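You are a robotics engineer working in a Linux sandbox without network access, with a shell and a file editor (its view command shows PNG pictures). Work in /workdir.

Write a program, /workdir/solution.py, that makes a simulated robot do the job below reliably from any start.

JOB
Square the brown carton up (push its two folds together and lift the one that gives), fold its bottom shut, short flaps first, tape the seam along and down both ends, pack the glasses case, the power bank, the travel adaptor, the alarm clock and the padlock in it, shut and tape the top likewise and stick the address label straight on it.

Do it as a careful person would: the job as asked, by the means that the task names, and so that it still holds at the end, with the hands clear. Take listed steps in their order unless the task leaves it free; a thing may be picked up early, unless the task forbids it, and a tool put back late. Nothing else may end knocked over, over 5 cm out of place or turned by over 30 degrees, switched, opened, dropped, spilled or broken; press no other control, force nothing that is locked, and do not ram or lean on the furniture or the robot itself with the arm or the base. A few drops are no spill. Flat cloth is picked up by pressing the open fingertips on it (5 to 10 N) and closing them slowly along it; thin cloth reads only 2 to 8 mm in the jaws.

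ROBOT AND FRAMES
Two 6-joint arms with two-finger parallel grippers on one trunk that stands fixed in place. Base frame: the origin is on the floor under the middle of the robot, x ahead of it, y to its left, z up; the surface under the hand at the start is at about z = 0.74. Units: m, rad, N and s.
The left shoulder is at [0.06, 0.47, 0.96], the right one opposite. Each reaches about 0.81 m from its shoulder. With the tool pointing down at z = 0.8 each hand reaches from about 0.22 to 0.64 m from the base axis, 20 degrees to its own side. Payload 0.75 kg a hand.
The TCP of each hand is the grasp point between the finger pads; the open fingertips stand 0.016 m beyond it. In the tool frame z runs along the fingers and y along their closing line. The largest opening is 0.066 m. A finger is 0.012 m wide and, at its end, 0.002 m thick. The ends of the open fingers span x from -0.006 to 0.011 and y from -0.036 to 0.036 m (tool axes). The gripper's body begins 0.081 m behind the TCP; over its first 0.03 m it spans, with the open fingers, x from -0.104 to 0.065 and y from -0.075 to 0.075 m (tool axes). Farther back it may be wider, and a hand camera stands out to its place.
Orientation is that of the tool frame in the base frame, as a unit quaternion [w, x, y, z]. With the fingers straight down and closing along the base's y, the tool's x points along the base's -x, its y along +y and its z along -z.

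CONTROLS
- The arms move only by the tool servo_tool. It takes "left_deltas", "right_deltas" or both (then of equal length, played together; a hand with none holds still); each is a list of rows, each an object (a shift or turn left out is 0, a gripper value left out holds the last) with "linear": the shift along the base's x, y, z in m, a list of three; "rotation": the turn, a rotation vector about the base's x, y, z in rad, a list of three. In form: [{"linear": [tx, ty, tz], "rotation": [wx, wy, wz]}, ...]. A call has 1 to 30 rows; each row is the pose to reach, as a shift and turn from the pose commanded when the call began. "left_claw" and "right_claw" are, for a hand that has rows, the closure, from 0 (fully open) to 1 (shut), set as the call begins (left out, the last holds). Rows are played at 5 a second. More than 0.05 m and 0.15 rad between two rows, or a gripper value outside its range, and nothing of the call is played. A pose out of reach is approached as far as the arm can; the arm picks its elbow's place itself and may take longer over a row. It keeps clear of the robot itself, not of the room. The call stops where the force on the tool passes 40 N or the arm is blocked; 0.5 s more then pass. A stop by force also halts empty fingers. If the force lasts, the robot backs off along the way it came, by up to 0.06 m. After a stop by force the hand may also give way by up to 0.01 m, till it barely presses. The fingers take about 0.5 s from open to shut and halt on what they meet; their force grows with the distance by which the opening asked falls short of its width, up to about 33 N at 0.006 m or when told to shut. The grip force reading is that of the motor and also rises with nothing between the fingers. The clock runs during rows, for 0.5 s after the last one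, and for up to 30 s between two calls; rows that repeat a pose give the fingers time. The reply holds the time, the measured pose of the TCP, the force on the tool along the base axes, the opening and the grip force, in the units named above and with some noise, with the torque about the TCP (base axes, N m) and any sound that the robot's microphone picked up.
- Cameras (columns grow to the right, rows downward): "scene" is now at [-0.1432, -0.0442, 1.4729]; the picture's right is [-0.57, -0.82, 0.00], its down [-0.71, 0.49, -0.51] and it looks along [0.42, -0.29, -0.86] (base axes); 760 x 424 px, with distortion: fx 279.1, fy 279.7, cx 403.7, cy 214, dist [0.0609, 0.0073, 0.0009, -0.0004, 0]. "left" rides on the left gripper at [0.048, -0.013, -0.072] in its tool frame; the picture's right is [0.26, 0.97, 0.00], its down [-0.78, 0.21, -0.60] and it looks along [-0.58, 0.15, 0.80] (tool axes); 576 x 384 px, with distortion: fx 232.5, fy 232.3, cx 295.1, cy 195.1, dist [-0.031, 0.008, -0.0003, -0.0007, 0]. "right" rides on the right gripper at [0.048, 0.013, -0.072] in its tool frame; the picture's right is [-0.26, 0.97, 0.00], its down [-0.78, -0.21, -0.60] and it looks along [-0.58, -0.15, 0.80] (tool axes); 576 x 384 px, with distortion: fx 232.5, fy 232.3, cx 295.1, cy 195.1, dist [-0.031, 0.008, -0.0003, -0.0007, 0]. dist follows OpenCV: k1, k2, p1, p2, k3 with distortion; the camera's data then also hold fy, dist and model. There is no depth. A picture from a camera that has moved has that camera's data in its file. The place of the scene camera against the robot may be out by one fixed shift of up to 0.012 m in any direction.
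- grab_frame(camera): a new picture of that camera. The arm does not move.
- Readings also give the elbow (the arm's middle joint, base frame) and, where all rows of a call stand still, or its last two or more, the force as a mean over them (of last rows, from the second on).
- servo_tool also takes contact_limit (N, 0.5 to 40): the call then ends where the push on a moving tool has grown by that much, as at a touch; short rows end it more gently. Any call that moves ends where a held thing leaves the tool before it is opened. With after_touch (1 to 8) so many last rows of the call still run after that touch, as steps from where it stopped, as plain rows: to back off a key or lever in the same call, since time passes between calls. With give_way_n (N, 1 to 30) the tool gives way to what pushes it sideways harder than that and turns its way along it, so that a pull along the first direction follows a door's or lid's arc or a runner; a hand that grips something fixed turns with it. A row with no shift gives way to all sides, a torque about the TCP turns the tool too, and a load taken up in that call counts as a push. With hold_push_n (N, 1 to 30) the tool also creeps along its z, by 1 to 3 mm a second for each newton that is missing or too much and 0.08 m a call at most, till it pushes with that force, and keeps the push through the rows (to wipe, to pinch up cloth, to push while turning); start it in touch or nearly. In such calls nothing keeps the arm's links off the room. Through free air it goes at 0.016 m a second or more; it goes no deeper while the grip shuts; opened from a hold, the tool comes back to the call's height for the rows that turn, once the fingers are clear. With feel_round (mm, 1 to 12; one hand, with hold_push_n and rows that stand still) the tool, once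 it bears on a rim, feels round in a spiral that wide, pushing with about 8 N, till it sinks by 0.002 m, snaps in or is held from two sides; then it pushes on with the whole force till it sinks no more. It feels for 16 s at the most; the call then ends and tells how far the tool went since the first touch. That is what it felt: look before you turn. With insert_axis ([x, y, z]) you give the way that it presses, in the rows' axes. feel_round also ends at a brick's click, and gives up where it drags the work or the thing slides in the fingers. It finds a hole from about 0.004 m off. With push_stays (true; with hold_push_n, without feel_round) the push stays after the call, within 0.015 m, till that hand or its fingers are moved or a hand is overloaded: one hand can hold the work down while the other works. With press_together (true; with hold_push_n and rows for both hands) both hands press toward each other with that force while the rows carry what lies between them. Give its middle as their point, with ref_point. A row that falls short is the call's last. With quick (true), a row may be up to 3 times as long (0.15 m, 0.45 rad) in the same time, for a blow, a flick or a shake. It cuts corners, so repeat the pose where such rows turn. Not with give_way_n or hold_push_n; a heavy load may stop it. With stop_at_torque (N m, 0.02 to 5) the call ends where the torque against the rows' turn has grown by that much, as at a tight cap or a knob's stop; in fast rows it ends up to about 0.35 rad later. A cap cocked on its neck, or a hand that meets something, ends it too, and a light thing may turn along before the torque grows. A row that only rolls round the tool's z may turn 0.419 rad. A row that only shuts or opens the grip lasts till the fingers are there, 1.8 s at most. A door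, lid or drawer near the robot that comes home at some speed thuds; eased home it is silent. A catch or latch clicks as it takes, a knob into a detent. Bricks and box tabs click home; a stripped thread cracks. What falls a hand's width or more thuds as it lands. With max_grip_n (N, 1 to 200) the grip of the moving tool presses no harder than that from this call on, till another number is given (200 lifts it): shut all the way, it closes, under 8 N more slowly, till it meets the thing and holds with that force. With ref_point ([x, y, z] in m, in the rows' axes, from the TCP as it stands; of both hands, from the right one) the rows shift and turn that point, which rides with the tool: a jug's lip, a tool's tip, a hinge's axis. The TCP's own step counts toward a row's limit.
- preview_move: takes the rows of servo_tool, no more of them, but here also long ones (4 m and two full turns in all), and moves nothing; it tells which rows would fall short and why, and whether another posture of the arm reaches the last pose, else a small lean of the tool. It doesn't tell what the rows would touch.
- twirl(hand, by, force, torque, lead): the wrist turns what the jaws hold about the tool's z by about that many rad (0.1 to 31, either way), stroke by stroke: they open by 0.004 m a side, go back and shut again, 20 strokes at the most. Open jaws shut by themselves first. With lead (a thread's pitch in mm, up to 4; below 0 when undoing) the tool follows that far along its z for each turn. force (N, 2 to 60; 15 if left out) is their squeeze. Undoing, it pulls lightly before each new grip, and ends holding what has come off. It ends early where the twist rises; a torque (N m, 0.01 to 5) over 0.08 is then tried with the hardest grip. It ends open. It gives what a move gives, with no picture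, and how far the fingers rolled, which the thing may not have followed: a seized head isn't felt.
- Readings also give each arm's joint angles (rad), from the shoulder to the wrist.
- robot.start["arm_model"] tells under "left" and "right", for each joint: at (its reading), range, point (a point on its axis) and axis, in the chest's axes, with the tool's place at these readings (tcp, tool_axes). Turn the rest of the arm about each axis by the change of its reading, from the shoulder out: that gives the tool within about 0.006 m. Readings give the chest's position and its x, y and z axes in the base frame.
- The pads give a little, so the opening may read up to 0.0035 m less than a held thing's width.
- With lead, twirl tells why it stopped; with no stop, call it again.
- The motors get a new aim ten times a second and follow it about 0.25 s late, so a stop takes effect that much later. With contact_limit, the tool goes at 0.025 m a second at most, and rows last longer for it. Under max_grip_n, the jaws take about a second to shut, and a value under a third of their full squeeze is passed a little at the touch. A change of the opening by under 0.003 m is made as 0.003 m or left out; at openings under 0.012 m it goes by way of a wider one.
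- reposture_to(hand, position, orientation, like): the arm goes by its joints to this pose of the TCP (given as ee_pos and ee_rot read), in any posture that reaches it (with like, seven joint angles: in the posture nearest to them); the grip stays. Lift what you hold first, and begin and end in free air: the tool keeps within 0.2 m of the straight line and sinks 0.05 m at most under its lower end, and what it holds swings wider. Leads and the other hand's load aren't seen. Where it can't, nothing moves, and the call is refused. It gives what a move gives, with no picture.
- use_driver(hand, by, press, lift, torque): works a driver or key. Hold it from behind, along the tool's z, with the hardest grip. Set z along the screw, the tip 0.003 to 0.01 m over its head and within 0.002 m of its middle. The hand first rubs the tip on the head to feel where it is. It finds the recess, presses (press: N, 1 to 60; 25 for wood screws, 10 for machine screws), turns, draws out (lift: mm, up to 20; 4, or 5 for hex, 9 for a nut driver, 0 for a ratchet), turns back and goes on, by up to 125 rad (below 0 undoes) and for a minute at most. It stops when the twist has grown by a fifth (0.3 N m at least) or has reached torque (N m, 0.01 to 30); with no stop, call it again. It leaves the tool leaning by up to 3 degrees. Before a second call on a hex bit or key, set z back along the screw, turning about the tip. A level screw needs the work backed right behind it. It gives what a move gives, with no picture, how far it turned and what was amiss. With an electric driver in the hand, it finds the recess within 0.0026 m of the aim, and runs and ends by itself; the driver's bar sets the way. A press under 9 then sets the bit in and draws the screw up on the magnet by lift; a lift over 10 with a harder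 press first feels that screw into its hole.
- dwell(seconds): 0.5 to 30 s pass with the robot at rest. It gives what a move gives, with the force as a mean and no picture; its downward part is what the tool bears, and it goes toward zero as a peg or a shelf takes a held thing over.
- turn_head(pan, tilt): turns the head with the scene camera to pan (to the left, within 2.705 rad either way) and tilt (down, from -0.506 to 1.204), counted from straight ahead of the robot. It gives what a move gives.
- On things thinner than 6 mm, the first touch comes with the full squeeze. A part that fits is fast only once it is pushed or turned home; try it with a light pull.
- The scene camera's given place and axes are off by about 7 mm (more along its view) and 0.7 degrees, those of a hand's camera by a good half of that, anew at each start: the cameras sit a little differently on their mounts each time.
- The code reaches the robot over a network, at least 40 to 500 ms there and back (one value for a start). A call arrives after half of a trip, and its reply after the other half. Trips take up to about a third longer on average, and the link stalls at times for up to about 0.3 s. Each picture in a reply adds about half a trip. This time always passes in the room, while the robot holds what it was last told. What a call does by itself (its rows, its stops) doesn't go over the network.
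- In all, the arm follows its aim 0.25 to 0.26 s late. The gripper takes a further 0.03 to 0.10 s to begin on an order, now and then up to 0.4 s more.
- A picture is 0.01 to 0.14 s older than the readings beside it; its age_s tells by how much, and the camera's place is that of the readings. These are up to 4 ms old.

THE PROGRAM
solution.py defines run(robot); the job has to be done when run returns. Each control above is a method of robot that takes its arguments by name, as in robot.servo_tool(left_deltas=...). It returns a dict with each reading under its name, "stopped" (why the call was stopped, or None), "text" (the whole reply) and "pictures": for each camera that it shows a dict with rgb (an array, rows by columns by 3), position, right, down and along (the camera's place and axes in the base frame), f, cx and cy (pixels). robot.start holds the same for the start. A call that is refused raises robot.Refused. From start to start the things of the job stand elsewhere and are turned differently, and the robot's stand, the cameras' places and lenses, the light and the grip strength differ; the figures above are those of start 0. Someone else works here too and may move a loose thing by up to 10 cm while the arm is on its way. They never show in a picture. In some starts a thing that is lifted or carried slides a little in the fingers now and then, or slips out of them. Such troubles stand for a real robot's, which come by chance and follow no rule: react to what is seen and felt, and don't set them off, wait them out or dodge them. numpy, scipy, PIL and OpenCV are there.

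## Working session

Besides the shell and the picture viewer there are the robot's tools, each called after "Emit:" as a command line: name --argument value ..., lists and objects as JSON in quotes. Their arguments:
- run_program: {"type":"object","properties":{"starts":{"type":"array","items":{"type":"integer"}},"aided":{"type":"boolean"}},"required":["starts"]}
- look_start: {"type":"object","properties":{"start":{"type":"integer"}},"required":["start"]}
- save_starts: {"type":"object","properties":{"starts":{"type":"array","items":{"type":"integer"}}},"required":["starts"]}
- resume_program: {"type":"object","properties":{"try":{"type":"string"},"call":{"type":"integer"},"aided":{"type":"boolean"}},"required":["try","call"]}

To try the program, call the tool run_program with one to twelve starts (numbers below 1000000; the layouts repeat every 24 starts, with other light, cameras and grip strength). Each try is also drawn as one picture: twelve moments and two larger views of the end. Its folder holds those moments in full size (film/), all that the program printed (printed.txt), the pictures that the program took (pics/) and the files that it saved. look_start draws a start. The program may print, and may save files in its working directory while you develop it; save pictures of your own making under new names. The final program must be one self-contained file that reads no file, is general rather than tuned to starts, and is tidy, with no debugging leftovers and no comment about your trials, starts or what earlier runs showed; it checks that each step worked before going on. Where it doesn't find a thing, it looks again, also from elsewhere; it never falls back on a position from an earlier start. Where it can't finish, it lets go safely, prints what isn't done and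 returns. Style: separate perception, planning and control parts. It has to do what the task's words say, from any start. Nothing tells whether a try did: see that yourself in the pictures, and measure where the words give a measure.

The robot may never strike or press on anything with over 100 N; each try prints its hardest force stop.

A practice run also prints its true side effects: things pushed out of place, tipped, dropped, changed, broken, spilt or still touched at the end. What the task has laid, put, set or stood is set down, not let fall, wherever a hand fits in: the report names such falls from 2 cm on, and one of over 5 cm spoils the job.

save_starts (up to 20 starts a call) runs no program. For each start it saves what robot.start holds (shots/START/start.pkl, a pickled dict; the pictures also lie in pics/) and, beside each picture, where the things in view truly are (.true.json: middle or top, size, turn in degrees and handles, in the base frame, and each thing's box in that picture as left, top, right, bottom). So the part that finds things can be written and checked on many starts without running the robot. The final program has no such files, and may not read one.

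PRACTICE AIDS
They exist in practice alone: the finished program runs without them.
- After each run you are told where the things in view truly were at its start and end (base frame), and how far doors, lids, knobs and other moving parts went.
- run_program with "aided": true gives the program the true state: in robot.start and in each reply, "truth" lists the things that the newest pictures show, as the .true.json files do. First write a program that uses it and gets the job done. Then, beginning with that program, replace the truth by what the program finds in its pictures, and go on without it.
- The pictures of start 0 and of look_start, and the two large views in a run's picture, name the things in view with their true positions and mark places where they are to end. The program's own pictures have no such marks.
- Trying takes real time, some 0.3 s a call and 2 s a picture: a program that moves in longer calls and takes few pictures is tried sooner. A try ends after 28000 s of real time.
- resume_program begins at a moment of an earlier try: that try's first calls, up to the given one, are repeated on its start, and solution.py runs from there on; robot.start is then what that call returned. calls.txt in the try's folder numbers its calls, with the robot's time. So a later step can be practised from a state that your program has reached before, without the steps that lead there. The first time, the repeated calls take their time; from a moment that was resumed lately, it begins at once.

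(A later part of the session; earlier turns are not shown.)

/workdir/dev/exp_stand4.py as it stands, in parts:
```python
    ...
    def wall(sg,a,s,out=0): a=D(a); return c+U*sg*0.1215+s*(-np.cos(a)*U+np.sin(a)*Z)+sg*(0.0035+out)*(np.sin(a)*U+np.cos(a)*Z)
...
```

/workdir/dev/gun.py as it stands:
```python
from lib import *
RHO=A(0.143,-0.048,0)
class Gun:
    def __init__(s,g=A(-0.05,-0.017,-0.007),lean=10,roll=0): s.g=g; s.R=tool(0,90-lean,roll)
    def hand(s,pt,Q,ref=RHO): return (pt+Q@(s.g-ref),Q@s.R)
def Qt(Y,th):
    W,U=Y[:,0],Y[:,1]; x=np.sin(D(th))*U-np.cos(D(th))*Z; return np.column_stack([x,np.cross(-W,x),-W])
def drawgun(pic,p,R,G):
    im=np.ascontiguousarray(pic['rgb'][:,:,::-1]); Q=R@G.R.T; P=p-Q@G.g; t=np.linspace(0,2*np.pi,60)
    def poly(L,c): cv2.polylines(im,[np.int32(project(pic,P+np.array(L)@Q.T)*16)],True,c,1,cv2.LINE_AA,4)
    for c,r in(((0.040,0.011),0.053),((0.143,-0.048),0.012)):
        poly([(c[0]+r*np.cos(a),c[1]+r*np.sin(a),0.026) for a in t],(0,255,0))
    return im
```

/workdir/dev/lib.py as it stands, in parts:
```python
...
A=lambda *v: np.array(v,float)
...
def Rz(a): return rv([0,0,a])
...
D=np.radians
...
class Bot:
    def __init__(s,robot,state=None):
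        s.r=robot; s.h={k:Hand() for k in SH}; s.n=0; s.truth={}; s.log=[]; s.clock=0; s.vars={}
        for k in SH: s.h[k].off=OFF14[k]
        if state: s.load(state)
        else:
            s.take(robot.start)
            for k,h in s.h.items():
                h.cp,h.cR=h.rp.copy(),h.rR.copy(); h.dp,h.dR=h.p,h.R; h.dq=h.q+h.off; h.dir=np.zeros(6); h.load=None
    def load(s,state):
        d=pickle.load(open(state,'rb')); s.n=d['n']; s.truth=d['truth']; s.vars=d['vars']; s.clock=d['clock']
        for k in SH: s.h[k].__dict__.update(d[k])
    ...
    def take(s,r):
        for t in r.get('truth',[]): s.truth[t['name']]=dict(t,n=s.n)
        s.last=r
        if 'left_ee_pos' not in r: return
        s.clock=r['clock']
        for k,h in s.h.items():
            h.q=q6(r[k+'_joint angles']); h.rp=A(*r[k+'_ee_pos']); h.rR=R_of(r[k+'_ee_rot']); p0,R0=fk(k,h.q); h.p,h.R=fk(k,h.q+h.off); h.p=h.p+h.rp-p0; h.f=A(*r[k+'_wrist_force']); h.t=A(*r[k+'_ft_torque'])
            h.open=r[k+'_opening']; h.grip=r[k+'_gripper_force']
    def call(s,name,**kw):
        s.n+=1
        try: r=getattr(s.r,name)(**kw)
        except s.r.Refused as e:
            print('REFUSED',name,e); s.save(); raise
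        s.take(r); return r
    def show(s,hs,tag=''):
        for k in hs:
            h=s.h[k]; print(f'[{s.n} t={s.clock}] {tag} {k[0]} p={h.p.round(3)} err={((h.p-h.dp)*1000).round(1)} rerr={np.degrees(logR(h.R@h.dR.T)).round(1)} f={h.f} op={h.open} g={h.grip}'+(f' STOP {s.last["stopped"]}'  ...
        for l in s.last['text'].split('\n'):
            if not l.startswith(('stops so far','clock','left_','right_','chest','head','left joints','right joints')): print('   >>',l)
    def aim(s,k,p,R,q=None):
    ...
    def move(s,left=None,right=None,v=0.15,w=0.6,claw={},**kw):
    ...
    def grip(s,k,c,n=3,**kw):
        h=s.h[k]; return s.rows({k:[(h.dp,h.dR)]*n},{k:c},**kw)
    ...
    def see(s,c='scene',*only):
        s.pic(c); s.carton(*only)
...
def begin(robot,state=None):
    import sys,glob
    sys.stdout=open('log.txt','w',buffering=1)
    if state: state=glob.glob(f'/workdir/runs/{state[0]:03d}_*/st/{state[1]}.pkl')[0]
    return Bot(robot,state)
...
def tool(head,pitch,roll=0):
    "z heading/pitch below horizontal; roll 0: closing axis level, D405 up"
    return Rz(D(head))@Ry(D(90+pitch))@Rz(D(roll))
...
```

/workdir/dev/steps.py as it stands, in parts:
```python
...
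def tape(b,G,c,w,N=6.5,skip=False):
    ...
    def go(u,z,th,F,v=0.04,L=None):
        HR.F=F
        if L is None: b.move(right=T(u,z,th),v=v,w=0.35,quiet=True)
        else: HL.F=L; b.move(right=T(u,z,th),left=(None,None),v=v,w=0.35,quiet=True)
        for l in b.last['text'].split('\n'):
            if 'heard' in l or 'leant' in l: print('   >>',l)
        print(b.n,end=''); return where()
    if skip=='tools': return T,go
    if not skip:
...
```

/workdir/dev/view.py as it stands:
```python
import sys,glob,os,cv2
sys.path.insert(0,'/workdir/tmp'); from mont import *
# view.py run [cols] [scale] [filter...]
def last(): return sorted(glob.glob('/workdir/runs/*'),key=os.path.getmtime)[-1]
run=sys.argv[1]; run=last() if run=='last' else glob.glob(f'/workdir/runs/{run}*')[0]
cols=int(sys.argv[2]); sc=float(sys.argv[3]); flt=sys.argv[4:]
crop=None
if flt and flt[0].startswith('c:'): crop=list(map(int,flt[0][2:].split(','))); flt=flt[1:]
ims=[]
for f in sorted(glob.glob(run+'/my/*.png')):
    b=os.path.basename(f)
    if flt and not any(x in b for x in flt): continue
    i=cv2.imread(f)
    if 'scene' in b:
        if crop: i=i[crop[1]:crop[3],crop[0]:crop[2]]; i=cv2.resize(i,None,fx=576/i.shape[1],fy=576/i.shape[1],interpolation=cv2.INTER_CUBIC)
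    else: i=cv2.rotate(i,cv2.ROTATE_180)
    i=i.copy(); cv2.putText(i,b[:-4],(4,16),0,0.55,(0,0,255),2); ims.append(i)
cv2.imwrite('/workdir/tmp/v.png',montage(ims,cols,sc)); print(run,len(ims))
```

Emit:
resume_program --try "065_start14" --call 234 --aided true

```text
start 14: the program crashed; ended at 397 s after 33 calls; force stops 0; side effects: post carton back bottom is still touched; post gun is still touched; picture: runs/075_start14/film.png
truly, at the start (base frame, m): brown carton middle [0.497, -0.145, 0.742], turned -90.0 degrees; glasses case middle [0.437, 0.213, 0.757], turned -2.0 degrees; brown carton inside top [0.455, -0.145, 0.841], turned -90.0 degrees; power bank middle [0.427, 0.128, 0.751], turned 3.0 degrees; travel adaptor middle [0.559, 0.03, 0.759], turned -88.0 degrees; alarm clock middle [0.487, 0.043, 0.752], turned -95.0 degrees; padlock middle [0.41, 0.307, 0.749], turned -45.0 degrees; address label middle [0.63, 0.168, 0.815], turned -90.0 degrees; brown carton left bottom flap middle [0.403, -0.117, 0.749], turned to 0.0 degrees (shut 90.0, open 0.0); brown carton front bottom flap middle [0.399, -0.145, 0.742], turned to 0.0 degrees (shut 90.0, open 0.0); label feeder middle [0.648, 0.168, 0.777], turned -90.0 degrees; brown carton left wall middle [0.497, -0.117, 0.749], turned to 2.0 degrees (shut 90.0, open 0.0); brown carton back bottom flap middle [0.399, -0.34, 0.752], turned to 0.0 degrees (shut 90.0, open 0.0); brown carton right bottom flap middle [0.403, -0.368, 0.745], turned to -0.0 degrees (shut 90.0, open 0.0)
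truly, at the end (base frame, m): brown carton middle [0.38, -0.272, 0.885], turned -67.0 degrees; glasses case middle [0.437, 0.213, 0.757], turned -2.0 degrees; brown carton inside top [0.472, -0.233, 0.926], turned -67.0 degrees; power bank middle [0.432, 0.134, 0.751], turned 4.0 degrees; travel adaptor middle [0.545, 0.079, 0.759], turned -137.0 degrees; alarm clock middle [0.5, 0.343, 0.752], turned -95.0 degrees; padlock middle [0.41, 0.307, 0.749], turned -45.0 degrees; address label middle [0.63, 0.168, 0.815], turned -90.0 degrees; brown carton left bottom flap middle [0.442, -0.162, 0.928], turned to 90.0 degrees (shut 90.0, open 0.0); red tape gun middle [0.417, -0.094, 1.079], turned -88.0 degrees; brown carton left wall middle [0.422, -0.117, 0.884], turned to 90.0 degrees (shut 90.0, open 0.0); brown carton back bottom flap middle [0.518, -0.214, 0.931], turned to 90.2 degrees (shut 90.0, open 0.0); brown carton back wall middle [0.563, -0.195, 0.883], turned to 90.0 degrees (shut 90.0, open 0.0); brown carton front bottom flap middle [0.426, -0.253, 0.932], turned to 90.2 degrees (shut 90.0, open 0.0); brown carton left top flap middle [0.421, -0.117, 0.79], turned to -0.0 degrees (shut 90.0, open 0.0); brown carton front top flap middle [0.371, -0.276, 0.788], turned to -10.6 degrees (shut 90.0, open 0.0)
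truly, parts that move: brown carton left bottom flap turns from 90 (shut) to 0 (open) degrees: 0 at the start, 0 to 90 on the way, 90 at the end; brown carton front bottom flap turns from 90 (shut) to 0 (open) degrees: 0 at the start, 0 to 90.2 on the way, 90.2 at the end; brown carton left wall turns from 90 (shut) to 0 (open) degrees: 2 at the start, 2 to 90 on the way, 90 at the end; brown carton back bottom flap turns from 90 (shut) to 0 (open) degrees: 0 at the start, 0 to 90.3 on the way, 90.2 at the end; brown carton right bottom flap turns from 90 (shut) to 0 (open) degrees: -0 at the start, -0 to -0 on the way, -0 at the end; brown carton back wall turns from 90 (shut) to 0 (open) degrees: 90 at the start, 90 to 90 on the way, 90 at the end; brown carton left top flap turns from 90 (shut) to 0 (open) degrees: -0 at the start, -0 to -0 on the way, -0 at the end; brown carton front top flap turns from 90 (shut) to 0 (open) degrees: 5.2 at the start, -10.6 to 5.2 on the way, -10.6 at the end
Traceback (most recent call last):
  File "solution.py", line 25, in run
    go(0.175,-0.045,th,Z*0,L=-Z*14); b.move(right=[T(0.175,0.06,-35),T(-0.1,0.08,0),T(-0.25,0.08,30)],v=0.12)
                                     ~~~~~~^^^^^^^^^^^^^^^^^^^^^^^^^^^^^^^^^^^^^^^^^^^^^^^^^^^^^^^^^^^^^^^^^^
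  File "/workdir/dev/lib.py", line 173, in move
    return s.rows(paths,claw,**kw)
           ~~~~~~^^^^^^^^^^^^^^^^^
  File "/workdir/dev/lib.py", line 142, in rows
    h=s.h[k]; v=[fk(k,s.aim(k,A(*p),R)) for p,R in (v+[v[-1]]*(n-len(v)))[i:i+30]]
                      ~~~~~^^^^^^^^^^^
  File "/workdir/dev/lib.py", line 115, in aim
    h=s.h[k]; q=near(k,p,R,h.dq) if q is None else q
                ~~~~^^^^^^^^^^^^
  File "/workdir/dev/lib.py", line 61, in near
    if not s: raise ValueError(f'no ik {h} {p} {R[:,2]}')
              ^^^^^^^^^^^^^^^^^^^^^^^^^^^^^^^^^^^^^^^^^^^
ValueError: no ik right [ 0.3837 -0.0009  1.1508] [ 0.7556 -0.1349 -0.641 ]
```

```bash
cd /workdir; dev/log 80 | sed 's/T .*|/T/'; python3 dev/view.py last 3 1.0 c:280,60,560,300
```

```text
/workdir/runs/075_start14/
 T carton [0.354, -0.283, 0.886] yaw -67.0 tilt 90; gun [0.432, -0.244, 1.097] yaw -66.0 tilt 90
 off 0.0125
237 roller u,w,z [28. 2. 14.] tz 0.04 0.022
 T carton [0.357, -0.282, 0.886] yaw -67.0 tilt 90; gun [0.46, -0.263, 1.091] yaw -71.0 tilt 90
 off -0.0027
239 roller u,w,z [29. 2. 12.] tz -0.02 0.022
 T carton [0.357, -0.282, 0.886] yaw -67.0 tilt 90; gun [0.479, -0.318, 1.051] yaw 114.0 tilt 90
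 off 0.0013
241 roller u,w,z [31. -0. 12.] tz 0.13 0.022
 >> heard: rip
242 roller u,w,z [56. -4. 8.] tz 0.28 0.022
 T carton [0.357, -0.282, 0.886] yaw -67.0 tilt 90; gun [0.467, -0.293, 1.048] yaw 115.0 tilt 90
 off 0.0025
 >> heard: rip
244 roller u,w,z [78. -0. 10.] tz 0.24 0.022
 >> heard: rip
245 roller u,w,z [99. 2. 12.] tz -0.0 0.022
 T carton [0.358, -0.281, 0.886] yaw -67.0 tilt 90; gun [0.417, -0.164, 1.097] yaw -68.0 tilt 90
 off -0.0005
 >> heard: rip
247 roller u,w,z [118. 1. 12.] tz -0.19 0.022
248 roller u,w,z [121. 0. 12.] tz -0.01 0.022
249 roller u,w,z [124. 5. 21.] tz -0.02 0.022
250 roller u,w,z [126. 6. 20.] tz -0.14 0.0226
 T carton [0.359, -0.281, 0.886] yaw -67.0 tilt 90; gun [0.363, -0.03, 1.064] yaw -69.0 tilt 93
 off -0.0023
252 roller u,w,z [126. 1. 13.] tz -0.16 0.0229
253 roller u,w,z [126. 2. 12.] tz -0.15 0.0229
254 roller u,w,z [126. 2. 12.] tz -0.06 0.0229
255 roller u,w,z [122. 0. 11.] tz -0.01 0.0226
 T carton [0.361, -0.28, 0.886] yaw -67.0 tilt 90; gun [0.36, -0.034, 1.054] yaw -71.0 tilt 92
 off 0.0043
257 roller u,w,z [119. 0. 10.] tz -0.33 0.0229
258 roller u,w,z [119. 2. 9.] tz -0.27 0.0229
259 roller u,w,z [119. 4. 6.] tz -0.52 0.0232
260 roller u,w,z [118. 6. 1.] tz -0.64 0.0232
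 T carton [0.38, -0.272, 0.885] yaw -67.0 tilt 91; gun [0.364, -0.031, 1.04] yaw -69.0 tilt 93
 off 0.0201
262 roller u,w,z [118. 2. -20.] tz -0.77 0.026
263 roller u,w,z [112. 4. -17.] tz -1.0 0.026
264 roller u,w,z [107. 9. -15.] tz -1.07 0.0264
265 roller u,w,z [104. 13. -13.] tz -1.17 0.0264
266 roller u,w,z [104. 16. -10.] tz -1.1 0.027
267 roller u,w,z [149. 12. -23.] tz -1.19 0.0288
                      ~~~~~^^^^^^^^^^^
  File "/workdir/dev/lib.py", line 115, in aim
    h=s.h[k]; q=near(k,p,R,h.dq) if q is None else q
                ~~~~^^^^^^^^^^^^
  File "/workdir/dev/lib.py", line 61, in near
    if not s: raise ValueError(f'no ik {h} {p} {R[:,2]}')
              ^^^^^^^^^^^^^^^^^^^^^^^^^^^^^^^^^^^^^^^^^^^
ValueError: no ik right [ 0.3837 -0.0009  1.1508] [ 0.7556 -0.1349 -0.641 ]
/workdir/runs/075_start14 8
```

View /workdir/tmp/v.png

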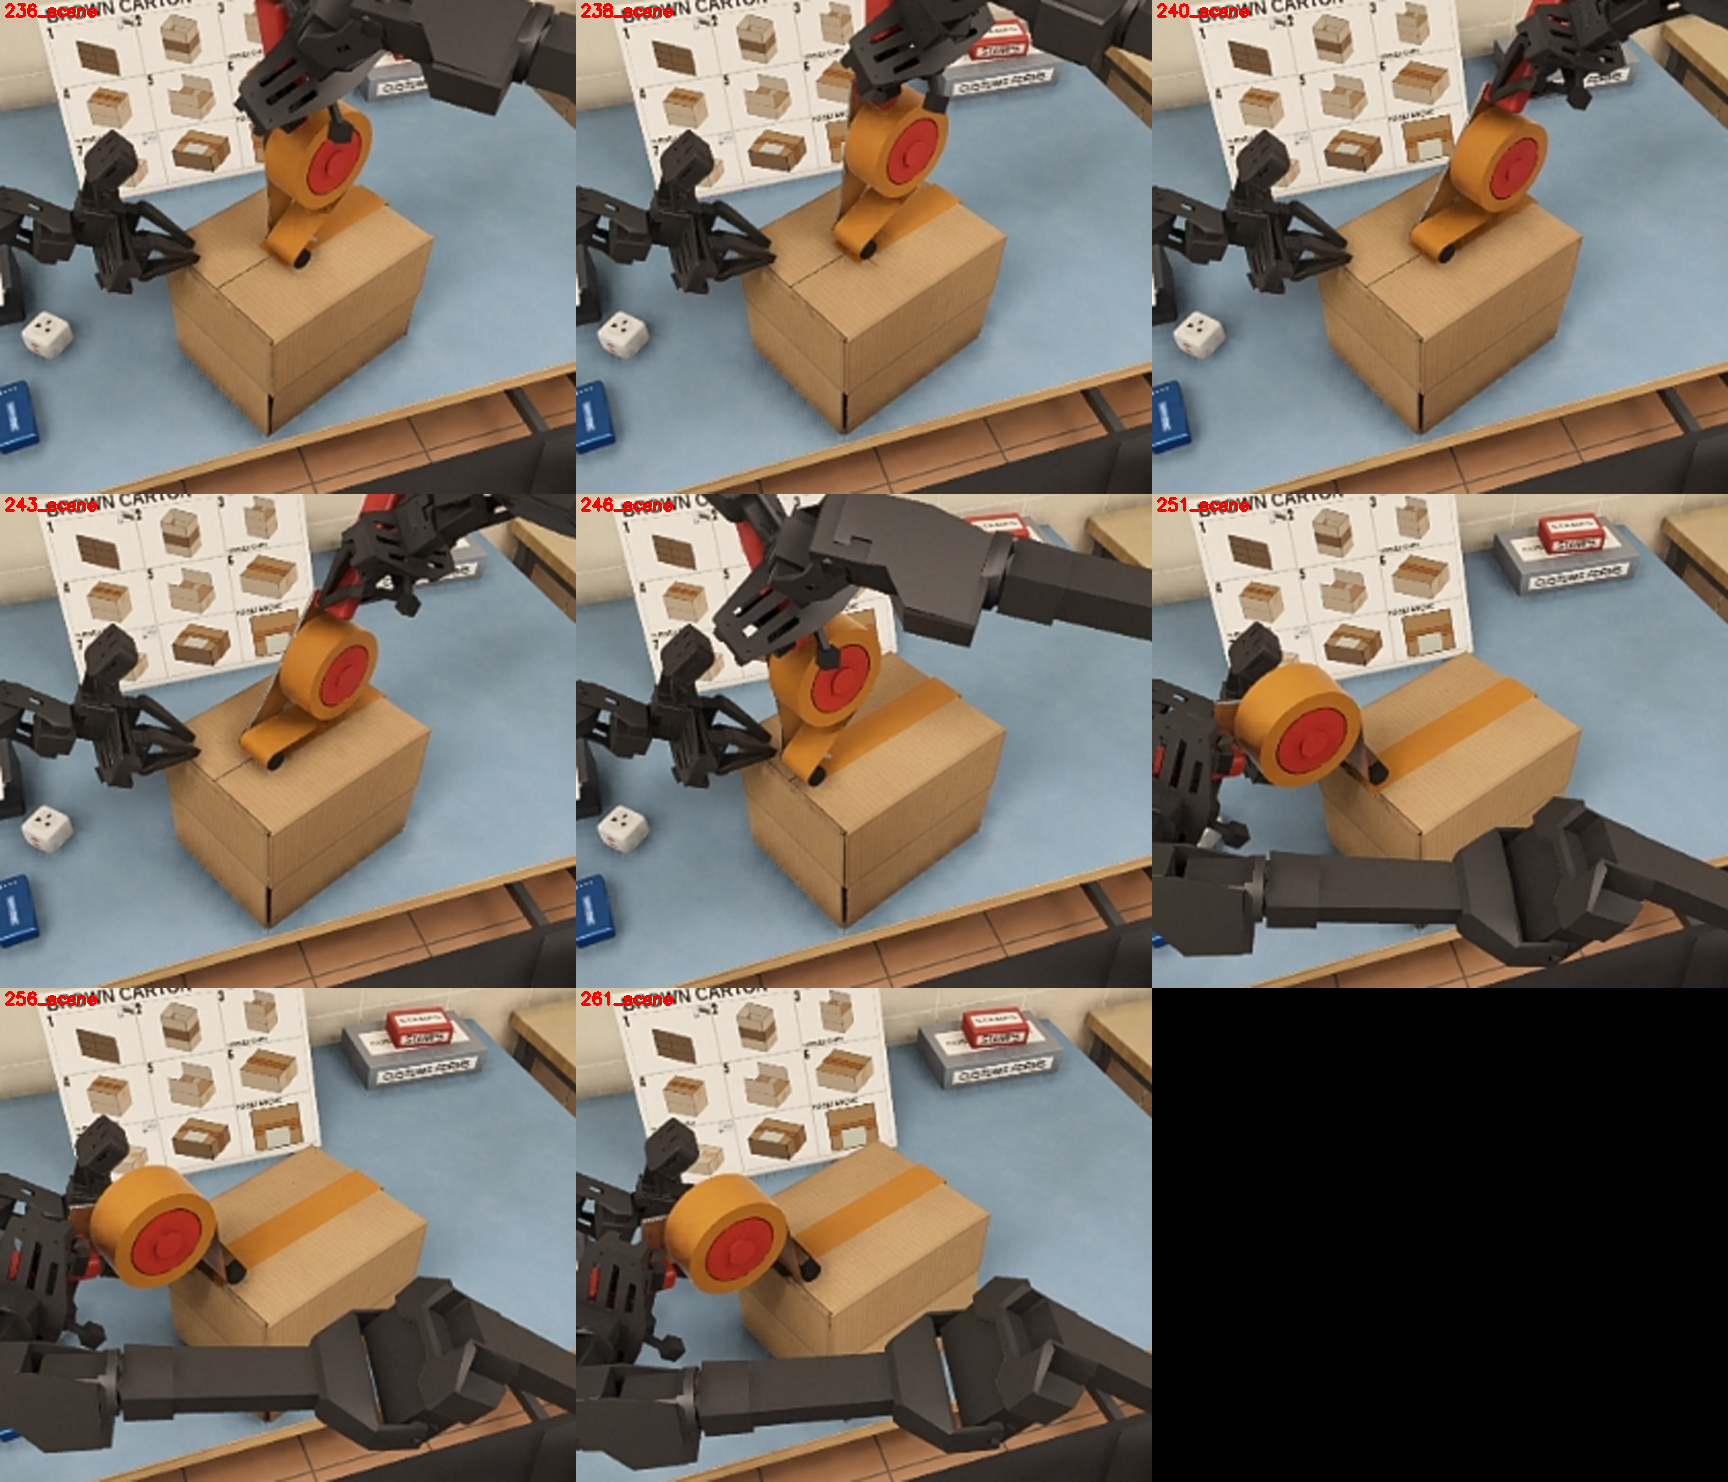

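```bash
cd /workdir
python3 - <<'E'
import sys; sys.path.insert(0,'dev')
from steps import *
Y=Rz(D(23)); W,U=Y[:,0],Y[:,1]; c=A(0.450,-0.241,0.9345)
for u,w,hd,pt in((0.108,0.078,-112,28),(0.113,0.088,-112,20),(0.113,0.088,-116,20),(0.113,0.088,-120,20),(0.113,0.088,-112,12)):
    p,R=at(c+U*u+W*w,Y@tool(hd,pt,0)); wr=p-R[:,2]*LT
    rail=[(p+R@A(0,s*0.075,-0.09)-c)@W for s in(-1,1)]
    print(u,w,hd,pt,round(np.linalg.norm(wr-SH['left']),3),np.round(rail,3),[np.degrees(q).round(0) for q in ik('left',p,R)])
E
```

```text
0.108 0.078 -112 28 0.578 [0.043 0.182] [array([ 43.,  53.,  46.,  61.,  47., -76.]), array([  43.,   53.,   46., -119.,  -47.,  104.])]
0.113 0.088 -112 20 0.565 [0.055 0.194] [array([ 41.,  53.,  53.,  77.,  45., -93.]), array([  41.,   53.,   53., -103.,  -45.,   87.])]
0.113 0.088 -116 20 0.576 [0.064 0.199] [array([ 40.,  56.,  47.,  75.,  51., -91.]), array([  40.,   56.,   47., -105.,  -51.,   89.])]
0.113 0.088 -120 20 0.588 [0.072 0.202] [array([ 40.,  60.,  39.,  72.,  56., -88.]), array([  40.,   60.,   39., -108.,  -56.,   92.])]
0.113 0.088 -112 12 0.558 [0.057 0.196] [array([  41.,   54.,   57.,   93.,   47., -107.]), array([ 41.,  54.,  57., -87., -47.,  73.])]
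```

```bash
cd /workdir; cat > solution.py <<'E'
import sys; sys.path.insert(0,'/workdir/dev')
from steps import *
def run(robot):
    b=begin(robot,(65,234)); HL,HR=b.h['left'],b.h['right']
    G=Gun(A(-0.037,-0.017,-0.007),50,180); Y=Rz(D(23)); W,U=Y[:,0],Y[:,1]; c=A(0.4416,-0.245,0.9345)
    T,go=tape(b,G,c,23,skip='tools')
    def rip(): return 'heard: rip' in b.last['text']
    def centre():
        b.see('scene','gun'); t=b.truth
        box=A(*t['brown carton']['centre'])+W*0.0995; d=(box-c)@W; print('  off',round(d,4)); c[:]=c+W*d
    HL.F=Z*0; b.grip('left',0.65,10,quiet=True); b.move(left=(HL.dp+Z*0.015,None)); go(0.029,0.014,-12,Z*0); centre()
    p,R=at(c+U*0.112+W*0.088+Z*0.002,Y@tool(-116,18,0))
    b.move(left=[(p+Z*0.015,R),(p,R)],claw={'left':0.8},v=0.05); HL.F=-Z*10; b.grip('left',0.8,5); centre()
    go(0.05,0.014,-12,Z*0)
    for f in (0,0.5,1,1.5,2,2.5,3,4,5,6):
        print('f',f); go(0.05+f*0.001,0.012,-12,-Z*f,0.005)
        if rip(): break
    N=5
    go(0.09,0.012,-25,U*1.5-Z*N,0.025); go(0.117,0.012,-35,U-Z*N,0.025); centre()
    go(0.122,0.012,-45,-Z*2); go(0.138,0.011,-55,Z*0); go(0.143,-0.002,-56,Z*0,0.02,-Z*10+U*1); go(0.141,-0.012,-56,-U*1,0.02,-Z*10+U*1.5)
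    for f in (2,3,4,5,6,7):
        print('f',f); go(0.1405,-0.012-f*0.0003,-56,-U*f-Z*1,0.001,-Z*10+U*f*0.7)
        if rip(): break
    centre()
    for z in (-0.024,-0.034,-0.044,-0.054,-0.064,-0.074): go(0.1405,z,-56,-U*(f+0.5)-Z*1.5,0.02)
    centre()
    for th in range(-45,-15,5):
        go(0.1405,-0.06,th,-U*3,0.06)
        if 'snap' in b.last['text']: break
    go(0.165,-0.05,th,Z*0,L=-Z*8); b.move(right=[T(0.16,0.04,-35),T(-0.1,0.08,0),T(-0.25,0.08,30)],v=0.12)
    HL.F=Z*0; b.grip('left',0.8,5); b.move(left=(HL.dp+Z*0.04+U*0.08,None)); b.see('scene','gun')
E
```

```text
(no output)
```

Emit:
resume_program --try "065_start14" --call 234 --aided true

```text
start 14: the program ran to its end; ended at 405 s after 41 calls; force stops 0; side effects: post gun is still touched; picture: runs/076_start14/film.png
truly, at the start (base frame, m): brown carton middle [0.497, -0.145, 0.742], turned -90.0 degrees; glasses case middle [0.437, 0.213, 0.757], turned -2.0 degrees; brown carton inside top [0.455, -0.145, 0.841], turned -90.0 degrees; power bank middle [0.427, 0.128, 0.751], turned 3.0 degrees; travel adaptor middle [0.559, 0.03, 0.759], turned -88.0 degrees; alarm clock middle [0.487, 0.043, 0.752], turned -95.0 degrees; padlock middle [0.41, 0.307, 0.749], turned -45.0 degrees; address label middle [0.63, 0.168, 0.815], turned -90.0 degrees; brown carton left bottom flap middle [0.403, -0.117, 0.749], turned to 0.0 degrees (shut 90.0, open 0.0); brown carton front bottom flap middle [0.399, -0.145, 0.742], turned to 0.0 degrees (shut 90.0, open 0.0); label feeder middle [0.648, 0.168, 0.777], turned -90.0 degrees; brown carton left wall middle [0.497, -0.117, 0.749], turned to 2.0 degrees (shut 90.0, open 0.0); brown carton back bottom flap middle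 [0.399, -0.34, 0.752], turned to 0.0 degrees (shut 90.0, open 0.0); brown carton right bottom flap middle [0.403, -0.368, 0.745], turned to -0.0 degrees (shut 90.0, open 0.0)
truly, at the end (base frame, m): brown carton middle [0.366, -0.292, 0.886], turned -63.0 degrees; glasses case middle [0.437, 0.213, 0.757], turned -2.0 degrees; brown carton inside top [0.454, -0.247, 0.929], turned -63.0 degrees; power bank middle [0.432, 0.134, 0.751], turned 4.0 degrees; travel adaptor middle [0.545, 0.079, 0.759], turned -137.0 degrees; alarm clock middle [0.5, 0.343, 0.752], turned -95.0 degrees; padlock middle [0.41, 0.307, 0.749], turned -45.0 degrees; address label middle [0.63, 0.168, 0.815], turned -90.0 degrees; red tape gun middle [0.591, -0.581, 1.111], turned 113.0 degrees; brown carton left wall middle [0.396, -0.134, 0.886], turned to 90.0 degrees (shut 90.0, open 0.0); brown carton left bottom flap middle [0.419, -0.178, 0.931], turned to 89.9 degrees (shut 90.0, open 0.0); brown carton back bottom flap middle [0.499, -0.224, 0.935], turned to 90.1 degrees (shut 90.0, open 0.0); brown carton back wall middle [0.543, -0.202, 0.886], turned to 90.0 degrees (shut 90.0, open 0.0); brown carton left top flap middle [0.396, -0.134, 0.793], turned to -0.0 degrees (shut 90.0, open 0.0); brown carton front bottom flap middle [0.41, -0.27, 0.935], turned to 90.1 degrees (shut 90.0, open 0.0); label feeder middle [0.648, 0.168, 0.777], turned -90.0 degrees
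truly, parts that move: brown carton left bottom flap turns from 90 (shut) to 0 (open) degrees: 0 at the start, 0 to 90 on the way, 89.9 at the end; brown carton front bottom flap turns from 90 (shut) to 0 (open) degrees: 0 at the start, 0 to 90.2 on the way, 90.1 at the end; brown carton left wall turns from 90 (shut) to 0 (open) degrees: 2 at the start, 2 to 90 on the way, 90 at the end; brown carton back bottom flap turns from 90 (shut) to 0 (open) degrees: 0 at the start, 0 to 90.2 on the way, 90.1 at the end; brown carton right bottom flap turns from 90 (shut) to 0 (open) degrees: -0 at the start, -0 to -0 on the way, -0 at the end; brown carton back wall turns from 90 (shut) to 0 (open) degrees: 90 at the start, 90 to 90 on the way, 90 at the end; brown carton left top flap turns from 90 (shut) to 0 (open) degrees: -0 at the start, -0 to -0 on the way, -0 at the end; brown carton front top flap turns from 90 (shut) to 0 (open) degrees: 5.2 at the start, 1.5 to 5.2 on the way, 1.6 at the end
```

```bash
cd /workdir; dev/log 80 | sed 's/T .*|/T/'; python3 dev/view.py last 3 0.7 c:280,100,560,300
```

```text
/workdir/runs/076_start14/
[236 t=343.6] l p=[0.467 -0.104 0.964] err=[1.2 0.4 -0.6] rerr=[0.2 0.1 0.2] f=[0.7 -2.7 -6.8] op=0.0232 g=0.1
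237 roller u,w,z [30. 2. 15.] tz 0.12 0.022
 T carton [0.355, -0.283, 0.886] yaw -67.0 tilt 90; gun [0.436, -0.239, 1.099] yaw -67.0 tilt 90
 off 0.0049
[239 t=347.2] l p=[0.485 -0.092 0.949] err=[0.6 -0.7 4.1] rerr=[-0.4 -0.1 0.1] f=[-2. 1.5 5.] op=0.0133 g=0.0
[240 t=349.0] l p=[0.485 -0.092 0.948] err=[0.4 -0.7 3.4] rerr=[-0.6 0.1 0.1] f=[6.9 -6.8 13.6] op=0.0133 g=0.1
 T carton [0.355, -0.283, 0.886] yaw -67.0 tilt 90; gun [0.436, -0.238, 1.1] yaw -66.0 tilt 90
 off -0.0
242 roller u,w,z [51. 1. 14.] tz 0.11 0.022
f 0
 >> heard: rip
243 roller u,w,z [51. 3. 12.] tz 0.14 0.022
 >> heard: rip, rip
244 roller u,w,z [95. 1. 12.] tz -0.21 0.022
 >> heard: rip
245 roller u,w,z [119. 2. 12.] tz -0.17 0.022
 T carton [0.355, -0.283, 0.886] yaw -67.0 tilt 90; gun [0.381, -0.101, 1.093] yaw -67.0 tilt 90
 off -0.0
247 roller u,w,z [122. 0. 13.] tz -0.02 0.022
248 roller u,w,z [141. -0. 12.] tz 0.17 0.022
249 roller u,w,z [146. 1. -1.] tz 0.15 0.022
250 roller u,w,z [141. -0. -12.] tz 0.26 0.022
f 2
251 roller u,w,z [141. -0. -15.] tz 0.31 0.022
f 3
252 roller u,w,z [141. -1. -15.] tz 0.42 0.022
f 4
253 roller u,w,z [139. -2. -15.] tz 0.46 0.022
f 5
254 roller u,w,z [139. -3. -14.] tz 0.46 0.022
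f 6
255 roller u,w,z [137. -2. -14.] tz 0.52 0.0223
f 7
256 roller u,w,z [135. -3. -13.] tz 0.45 0.0226
 T carton [0.355, -0.283, 0.886] yaw -67.0 tilt 90; gun [0.354, -0.041, 1.04] yaw -68.0 tilt 89
 off -0.0
258 roller u,w,z [132. -2. -18.] tz 0.46 0.0229
259 roller u,w,z [132. -2. -26.] tz 0.48 0.0229
260 roller u,w,z [131. -2. -38.] tz 0.42 0.0229
261 roller u,w,z [130. -3. -53.] tz 0.43 0.0229
262 roller u,w,z [128. -3. -63.] tz 0.41 0.0232
263 roller u,w,z [126. -2. -72.] tz 0.33 0.0232
 T carton [0.367, -0.291, 0.887] yaw -63.0 tilt 90; gun [0.361, -0.047, 0.977] yaw -69.0 tilt 89
 off 0.0079
265 roller u,w,z [125. -1. -58.] tz 0.16 0.0232
266 roller u,w,z [128. -2. -58.] tz 0.18 0.0232
267 roller u,w,z [133. -1. -58.] tz 0.18 0.0232
268 roller u,w,z [137. -2. -56.] tz 0.18 0.0232
269 roller u,w,z [141. -1. -55.] tz 0.17 0.0232
270 roller u,w,z [145. -1. -53.] tz 0.21 0.0232
271 roller u,w,z [166. 1. -50.] tz 0.03 0.0232
[272 t=400.9] r p=[0.603 -0.579 1.156] err=[0.2 -3.8 1.3] rerr=[-0.5 -0.4 -0.4] f=[-9.6 4.6 -7.6] op=0.0223 g=20.6
 >> heard: snap
[273 t=402.7] l p=[0.488 -0.089 0.949] err=[4.2 2.7 3.7] rerr=[-0.6 0.5 0.6] f=[0. 0.1 4.5] op=0.0133 g=0.1
[274 t=404.1] l p=[0.455 -0.017 0.984] err=[2.4 1.3 -1.2] rerr=[0.1 -0.3 0.2] f=[12.7 -10.6 -3.7] op=0.0133 g=0.1
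 T carton [0.366, -0.292, 0.886] yaw -63.0 tilt 90; gun [0.591, -0.581, 1.111] yaw 113.0 tilt 91
/workdir/runs/076_start14 6
```

View /workdir/tmp/v.png

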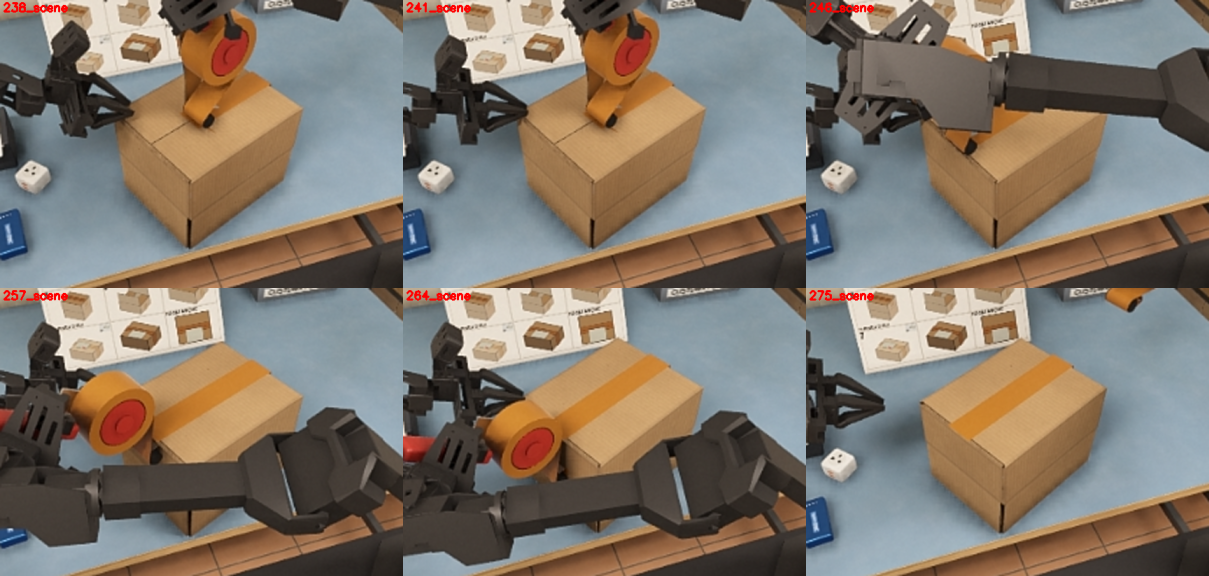

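```bash
cd /workdir
cat > solution.py <<'E'
import sys; sys.path.insert(0,'/workdir/dev')
from steps import *
def run(robot):
    b=begin(robot,(76,242)); HL,HR=b.h['left'],b.h['right']
    G=Gun(A(-0.037,-0.017,-0.007),50,180); Y=Rz(D(23)); W,U=Y[:,0],Y[:,1]; c=A(0.4461,-0.2431,0.9345)
    T,go=tape(b,G,c,23,skip='tools')
    def rip(): return 'heard: rip' in b.last['text']
    go(0.05,0.02,-12,Z*0); go(0.05,0.02,42,Z*0)
    for th in (42,38,34,30,26):
        print('th',th); go(0.05+(42-th)*0.0003,0.011,th,-Z*2,0.005)
        if rip(): break
    go(0.055,0.018,th,Z*0); go(0.074,0.018,-66,Z*0)
    for th in (-66,-60,-54,-48,-42):
        print('th',th); go(0.074+(66+th)*0.0002,0.011,th,-Z*2,0.005)
        if rip(): break
    N=3
    go(0.09,0.012,-45,U*1.5-Z*N,0.025); go(0.117,0.012,-50,U-Z*N,0.025)
    go(0.125,0.012,-58,-Z*2); 
    for a in (20,40,60,80,90):
        n=U*np.sin(D(a))+Z*np.cos(D(a)); go(0.1275+0.0125*np.sin(D(a)),0.012*np.cos(D(a)),-62,-n*3,0.005,-Z*10+U*1.5)
    for z in (-0.005,-0.01,-0.016,-0.024,-0.034,-0.044): go(0.1405,z,-64,-U*4-Z*1.5,0.02,-Z*10+U*3)
    b.see('scene','gun')
E
```

```text
(no output)
```

Emit:
resume_program --try "076_start14" --call 242 --aided true

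```text
start 14: the program ran to its end; ended at 431 s after 30 calls; force stops 0; side effects: post carton back bottom is still touched; post gun is still touched; picture: runs/077_start14/film.png
truly, at the start (base frame, m): brown carton middle [0.497, -0.145, 0.742], turned -90.0 degrees; glasses case middle [0.437, 0.213, 0.757], turned -2.0 degrees; brown carton inside top [0.455, -0.145, 0.841], turned -90.0 degrees; power bank middle [0.427, 0.128, 0.751], turned 3.0 degrees; travel adaptor middle [0.559, 0.03, 0.759], turned -88.0 degrees; alarm clock middle [0.487, 0.043, 0.752], turned -95.0 degrees; padlock middle [0.41, 0.307, 0.749], turned -45.0 degrees; address label middle [0.63, 0.168, 0.815], turned -90.0 degrees; brown carton left bottom flap middle [0.403, -0.117, 0.749], turned to 0.0 degrees (shut 90.0, open 0.0); brown carton front bottom flap middle [0.399, -0.145, 0.742], turned to 0.0 degrees (shut 90.0, open 0.0); label feeder middle [0.648, 0.168, 0.777], turned -90.0 degrees; brown carton left wall middle [0.497, -0.117, 0.749], turned to 2.0 degrees (shut 90.0, open 0.0); brown carton back bottom flap middle [0.399, -0.34, 0.752], turned to 0.0 degrees (shut 90.0, open 0.0); brown carton right bottom flap middle [0.403, -0.368, 0.745], turned to -0.0 degrees (shut 90.0, open 0.0)
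truly, at the end (base frame, m): brown carton middle [0.352, -0.285, 0.886], turned -67.0 degrees; glasses case middle [0.437, 0.213, 0.757], turned -2.0 degrees; brown carton inside top [0.443, -0.246, 0.929], turned -67.0 degrees; power bank middle [0.432, 0.134, 0.751], turned 4.0 degrees; travel adaptor middle [0.545, 0.079, 0.759], turned -137.0 degrees; alarm clock middle [0.5, 0.343, 0.752], turned -95.0 degrees; padlock middle [0.41, 0.307, 0.749], turned -45.0 degrees; address label middle [0.63, 0.168, 0.815], turned -90.0 degrees; red tape gun middle [0.343, -0.023, 1.007], turned -77.0 degrees; brown carton left bottom flap middle [0.413, -0.174, 0.931], turned to 89.9 degrees (shut 90.0, open 0.0); brown carton left wall middle [0.394, -0.129, 0.886], turned to 90.0 degrees (shut 90.0, open 0.0); brown carton back bottom flap middle [0.489, -0.226, 0.934], turned to 90.1 degrees (shut 90.0, open 0.0); brown carton back wall middle [0.535, -0.207, 0.886], turned to 90.0 degrees (shut 90.0, open 0.0); brown carton left top flap middle [0.394, -0.129, 0.793], turned to -0.0 degrees (shut 90.0, open 0.0); brown carton front bottom flap middle [0.397, -0.265, 0.934], turned to 90.1 degrees (shut 90.0, open 0.0); brown carton front top flap middle [0.355, -0.284, 0.789], turned to 3.2 degrees (shut 90.0, open 0.0)
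truly, parts that move: brown carton left bottom flap turns from 90 (shut) to 0 (open) degrees: 0 at the start, 0 to 90 on the way, 89.9 at the end; brown carton front bottom flap turns from 90 (shut) to 0 (open) degrees: 0 at the start, 0 to 90.2 on the way, 90.1 at the end; brown carton left wall turns from 90 (shut) to 0 (open) degrees: 2 at the start, 2 to 90 on the way, 90 at the end; brown carton back bottom flap turns from 90 (shut) to 0 (open) degrees: 0 at the start, 0 to 90.2 on the way, 90.1 at the end; brown carton right bottom flap turns from 90 (shut) to 0 (open) degrees: -0 at the start, -0 to -0 on the way, -0 at the end; brown carton back wall turns from 90 (shut) to 0 (open) degrees: 90 at the start, 90 to 90 on the way, 90 at the end; brown carton left top flap turns from 90 (shut) to 0 (open) degrees: -0 at the start, -0 to -0 on the way, -0 at the end; brown carton front top flap turns from 90 (shut) to 0 (open) degrees: 5.2 at the start, 0.9 to 5.2 on the way, 3.2 at the end
```

```bash
cd /workdir; dev/log 80 | sed 's/T .*|/T/'; python3 dev/view.py last 3 0.7 c:280,100,560,300
```

```text
/workdir/runs/077_start14/
243 roller u,w,z [52. 2. 19.] tz 0.05 0.022
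 >> heard: rip
244 roller u,w,z [49. -2. 17.] tz -0.18 0.022
th 42
245 roller u,w,z [49. 2. 14.] tz 0.03 0.022
th 38
246 roller u,w,z [50. 1. 11.] tz 0.16 0.022
th 34
247 roller u,w,z [50. 2. 11.] tz 0.13 0.022
th 30
248 roller u,w,z [52. 2. 11.] tz 0.1 0.022
th 26
249 roller u,w,z [54. 2. 11.] tz 0.15 0.022
250 roller u,w,z [54. 2. 17.] tz -0.04 0.022
252 roller u,w,z [74. -1. 17.] tz 0.14 0.022
th -66
253 roller u,w,z [74. -1. 11.] tz 0.01 0.022
th -60
254 roller u,w,z [75. -1. 10.] tz 0.04 0.022
th -54
255 roller u,w,z [77. -0. 9.] tz 0.14 0.022
th -48
256 roller u,w,z [78. -1. 9.] tz 0.07 0.022
th -42
257 roller u,w,z [80. -0. 8.] tz 0.09 0.022
258 roller u,w,z [98. 0. 9.] tz 0.03 0.022
259 roller u,w,z [124. -0. 8.] tz 0.09 0.022
260 roller u,w,z [129. -1. 7.] tz 0.22 0.022
261 roller u,w,z [132. 0. 6.] tz 0.18 0.022
262 roller u,w,z [132. 1. 6.] tz 0.2 0.022
263 roller u,w,z [132. 1. 7.] tz 0.16 0.022
264 roller u,w,z [132. 2. 5.] tz 0.14 0.022
265 roller u,w,z [133. -2. 2.] tz 0.09 0.022
266 roller u,w,z [136. -0. -2.] tz 0.18 0.022
267 roller u,w,z [136. -1. -9.] tz 0.37 0.022
268 roller u,w,z [136. -1. -12.] tz 0.34 0.022
269 roller u,w,z [136. -0. -22.] tz 0.36 0.022
270 roller u,w,z [136. -0. -28.] tz 0.3 0.022
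271 roller u,w,z [136. -1. -38.] tz 0.34 0.022
 T carton [0.352, -0.285, 0.886] yaw -67.0 tilt 90; gun [0.343, -0.023, 1.007] yaw -77.0 tilt 87
/workdir/runs/077_start14 1
```

```bash
cd /workdir; python3 - <<'E'
import cv2,glob,numpy as np
fs=sorted(glob.glob('runs/077_start14/film/*'))
ims=[cv2.resize(cv2.imread(f)[90:270,230:450],None,fx=1.8,fy=1.8,interpolation=cv2.INTER_CUBIC) for f in fs]
for i,f in zip(ims,fs): cv2.putText(i,f[-11:-4],(2,14),0,0.5,(0,0,255),2)
cv2.imwrite('tmp/v.png',np.vstack([np.hstack(ims[i:i+4]) for i in(0,4,8)]))
E
cat runs/077_start14/calls.txt | tail -32 | cut -c1-150
```

```text
241 349.3 s grab_frame
242 350.9 s servo_tool
243 351.9 s servo_tool
244 356.9 s servo_tool
245 359.8 s servo_tool
246 363.4 s servo_tool
247 367.0 s servo_tool
248 370.6 s servo_tool
249 374.2 s servo_tool
250 375.3 s servo_tool
251 382.1 s servo_tool
252 384.1 s servo_tool
253 386.5 s servo_tool
254 391.2 s servo_tool
255 395.8 s servo_tool
256 400.4 s servo_tool
257 405.1 s servo_tool
258 406.7 s servo_tool
259 409.3 s servo_tool
260 410.9 s servo_tool
261 415.6 s servo_tool
262 417.4 s servo_tool
263 419.2 s servo_tool
264 421.0 s servo_tool
265 422.5 s servo_tool
266 423.9 s servo_tool
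267 425.1 s servo_tool
268 426.3 s servo_tool
269 427.8 s servo_tool
270 429.2 s servo_tool
271 430.6 s servo_tool
272 430.9 s grab_frame
```

View /workdir/tmp/v.png

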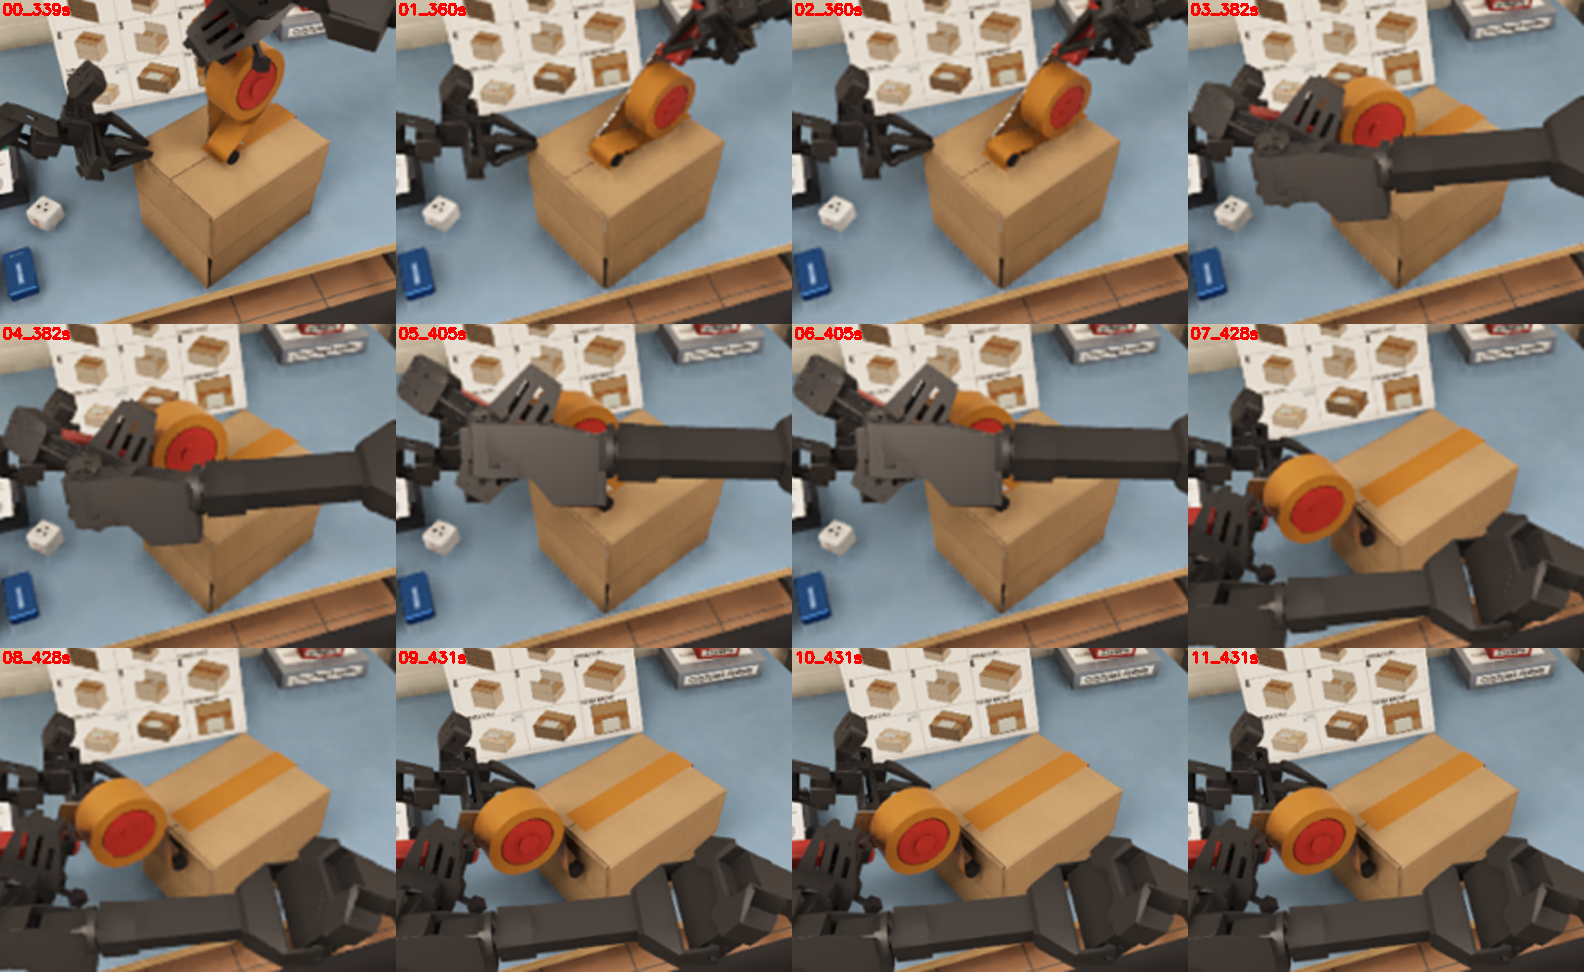

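```bash
cd /workdir; python3 - <<'E'
s=open('dev/lib.py').read()
s=s.replace("s.take(r); return r\n","s.take(r)\n        for l in r['text'].split('\\n'):\n            if l.startswith('heard') or 'leant' in l: print('   >>',s.n,l); s.heard.append((s.n,l))\n        return r\n")
s=s.replace("s.log=[];","s.log=[]; s.heard=[];")
s=s.replace("('stops so far','clock',","('heard','stops so far','clock',")
open('dev/lib.py','w').write(s)
s=open('dev/steps.py').read()
s=s.replace("""        for l in b.last['text'].split('\\n'):
            if 'heard' in l or 'leant' in l: print('   >>',l)
""","")
open('dev/steps.py','w').write(s)
E
cat > solution.py <<'E'
import sys; sys.path.insert(0,'/workdir/dev')
from steps import *
def run(robot):
    b=begin(robot,(76,247)); HL,HR=b.h['left'],b.h['right']
    G=Gun(A(-0.037,-0.017,-0.007),50,180); Y=Rz(D(23)); W,U=Y[:,0],Y[:,1]; c=A(0.4461,-0.2431,0.9345)+W*0.003
    T,go=tape(b,G,c,23,skip='tools')
    go(0.125,0.012,-52,-Z*1); go(0.134,0.011,-58,-Z*1,0.02);  b.see('scene','gun')
    go(0.139,0.005,-62,-Z*1-U,0.01,-Z*10+U*1.5); go(0.14,-0.002,-65,-Z*1-U*2,0.01); b.see('scene','gun')
    for z in (-0.006,-0.012,-0.018,-0.026,-0.036,-0.046): go(0.1405,z,-66,-U*3-Z*1.5,0.02,-Z*10+U*2)
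    b.see('scene','gun')
    for z in (-0.03,-0.015,-0.005): go(0.1405,z,-70,-U*3,0.02,-Z*10+U*2)
    b.see('scene','gun')
E
```

```text
(no output)
```

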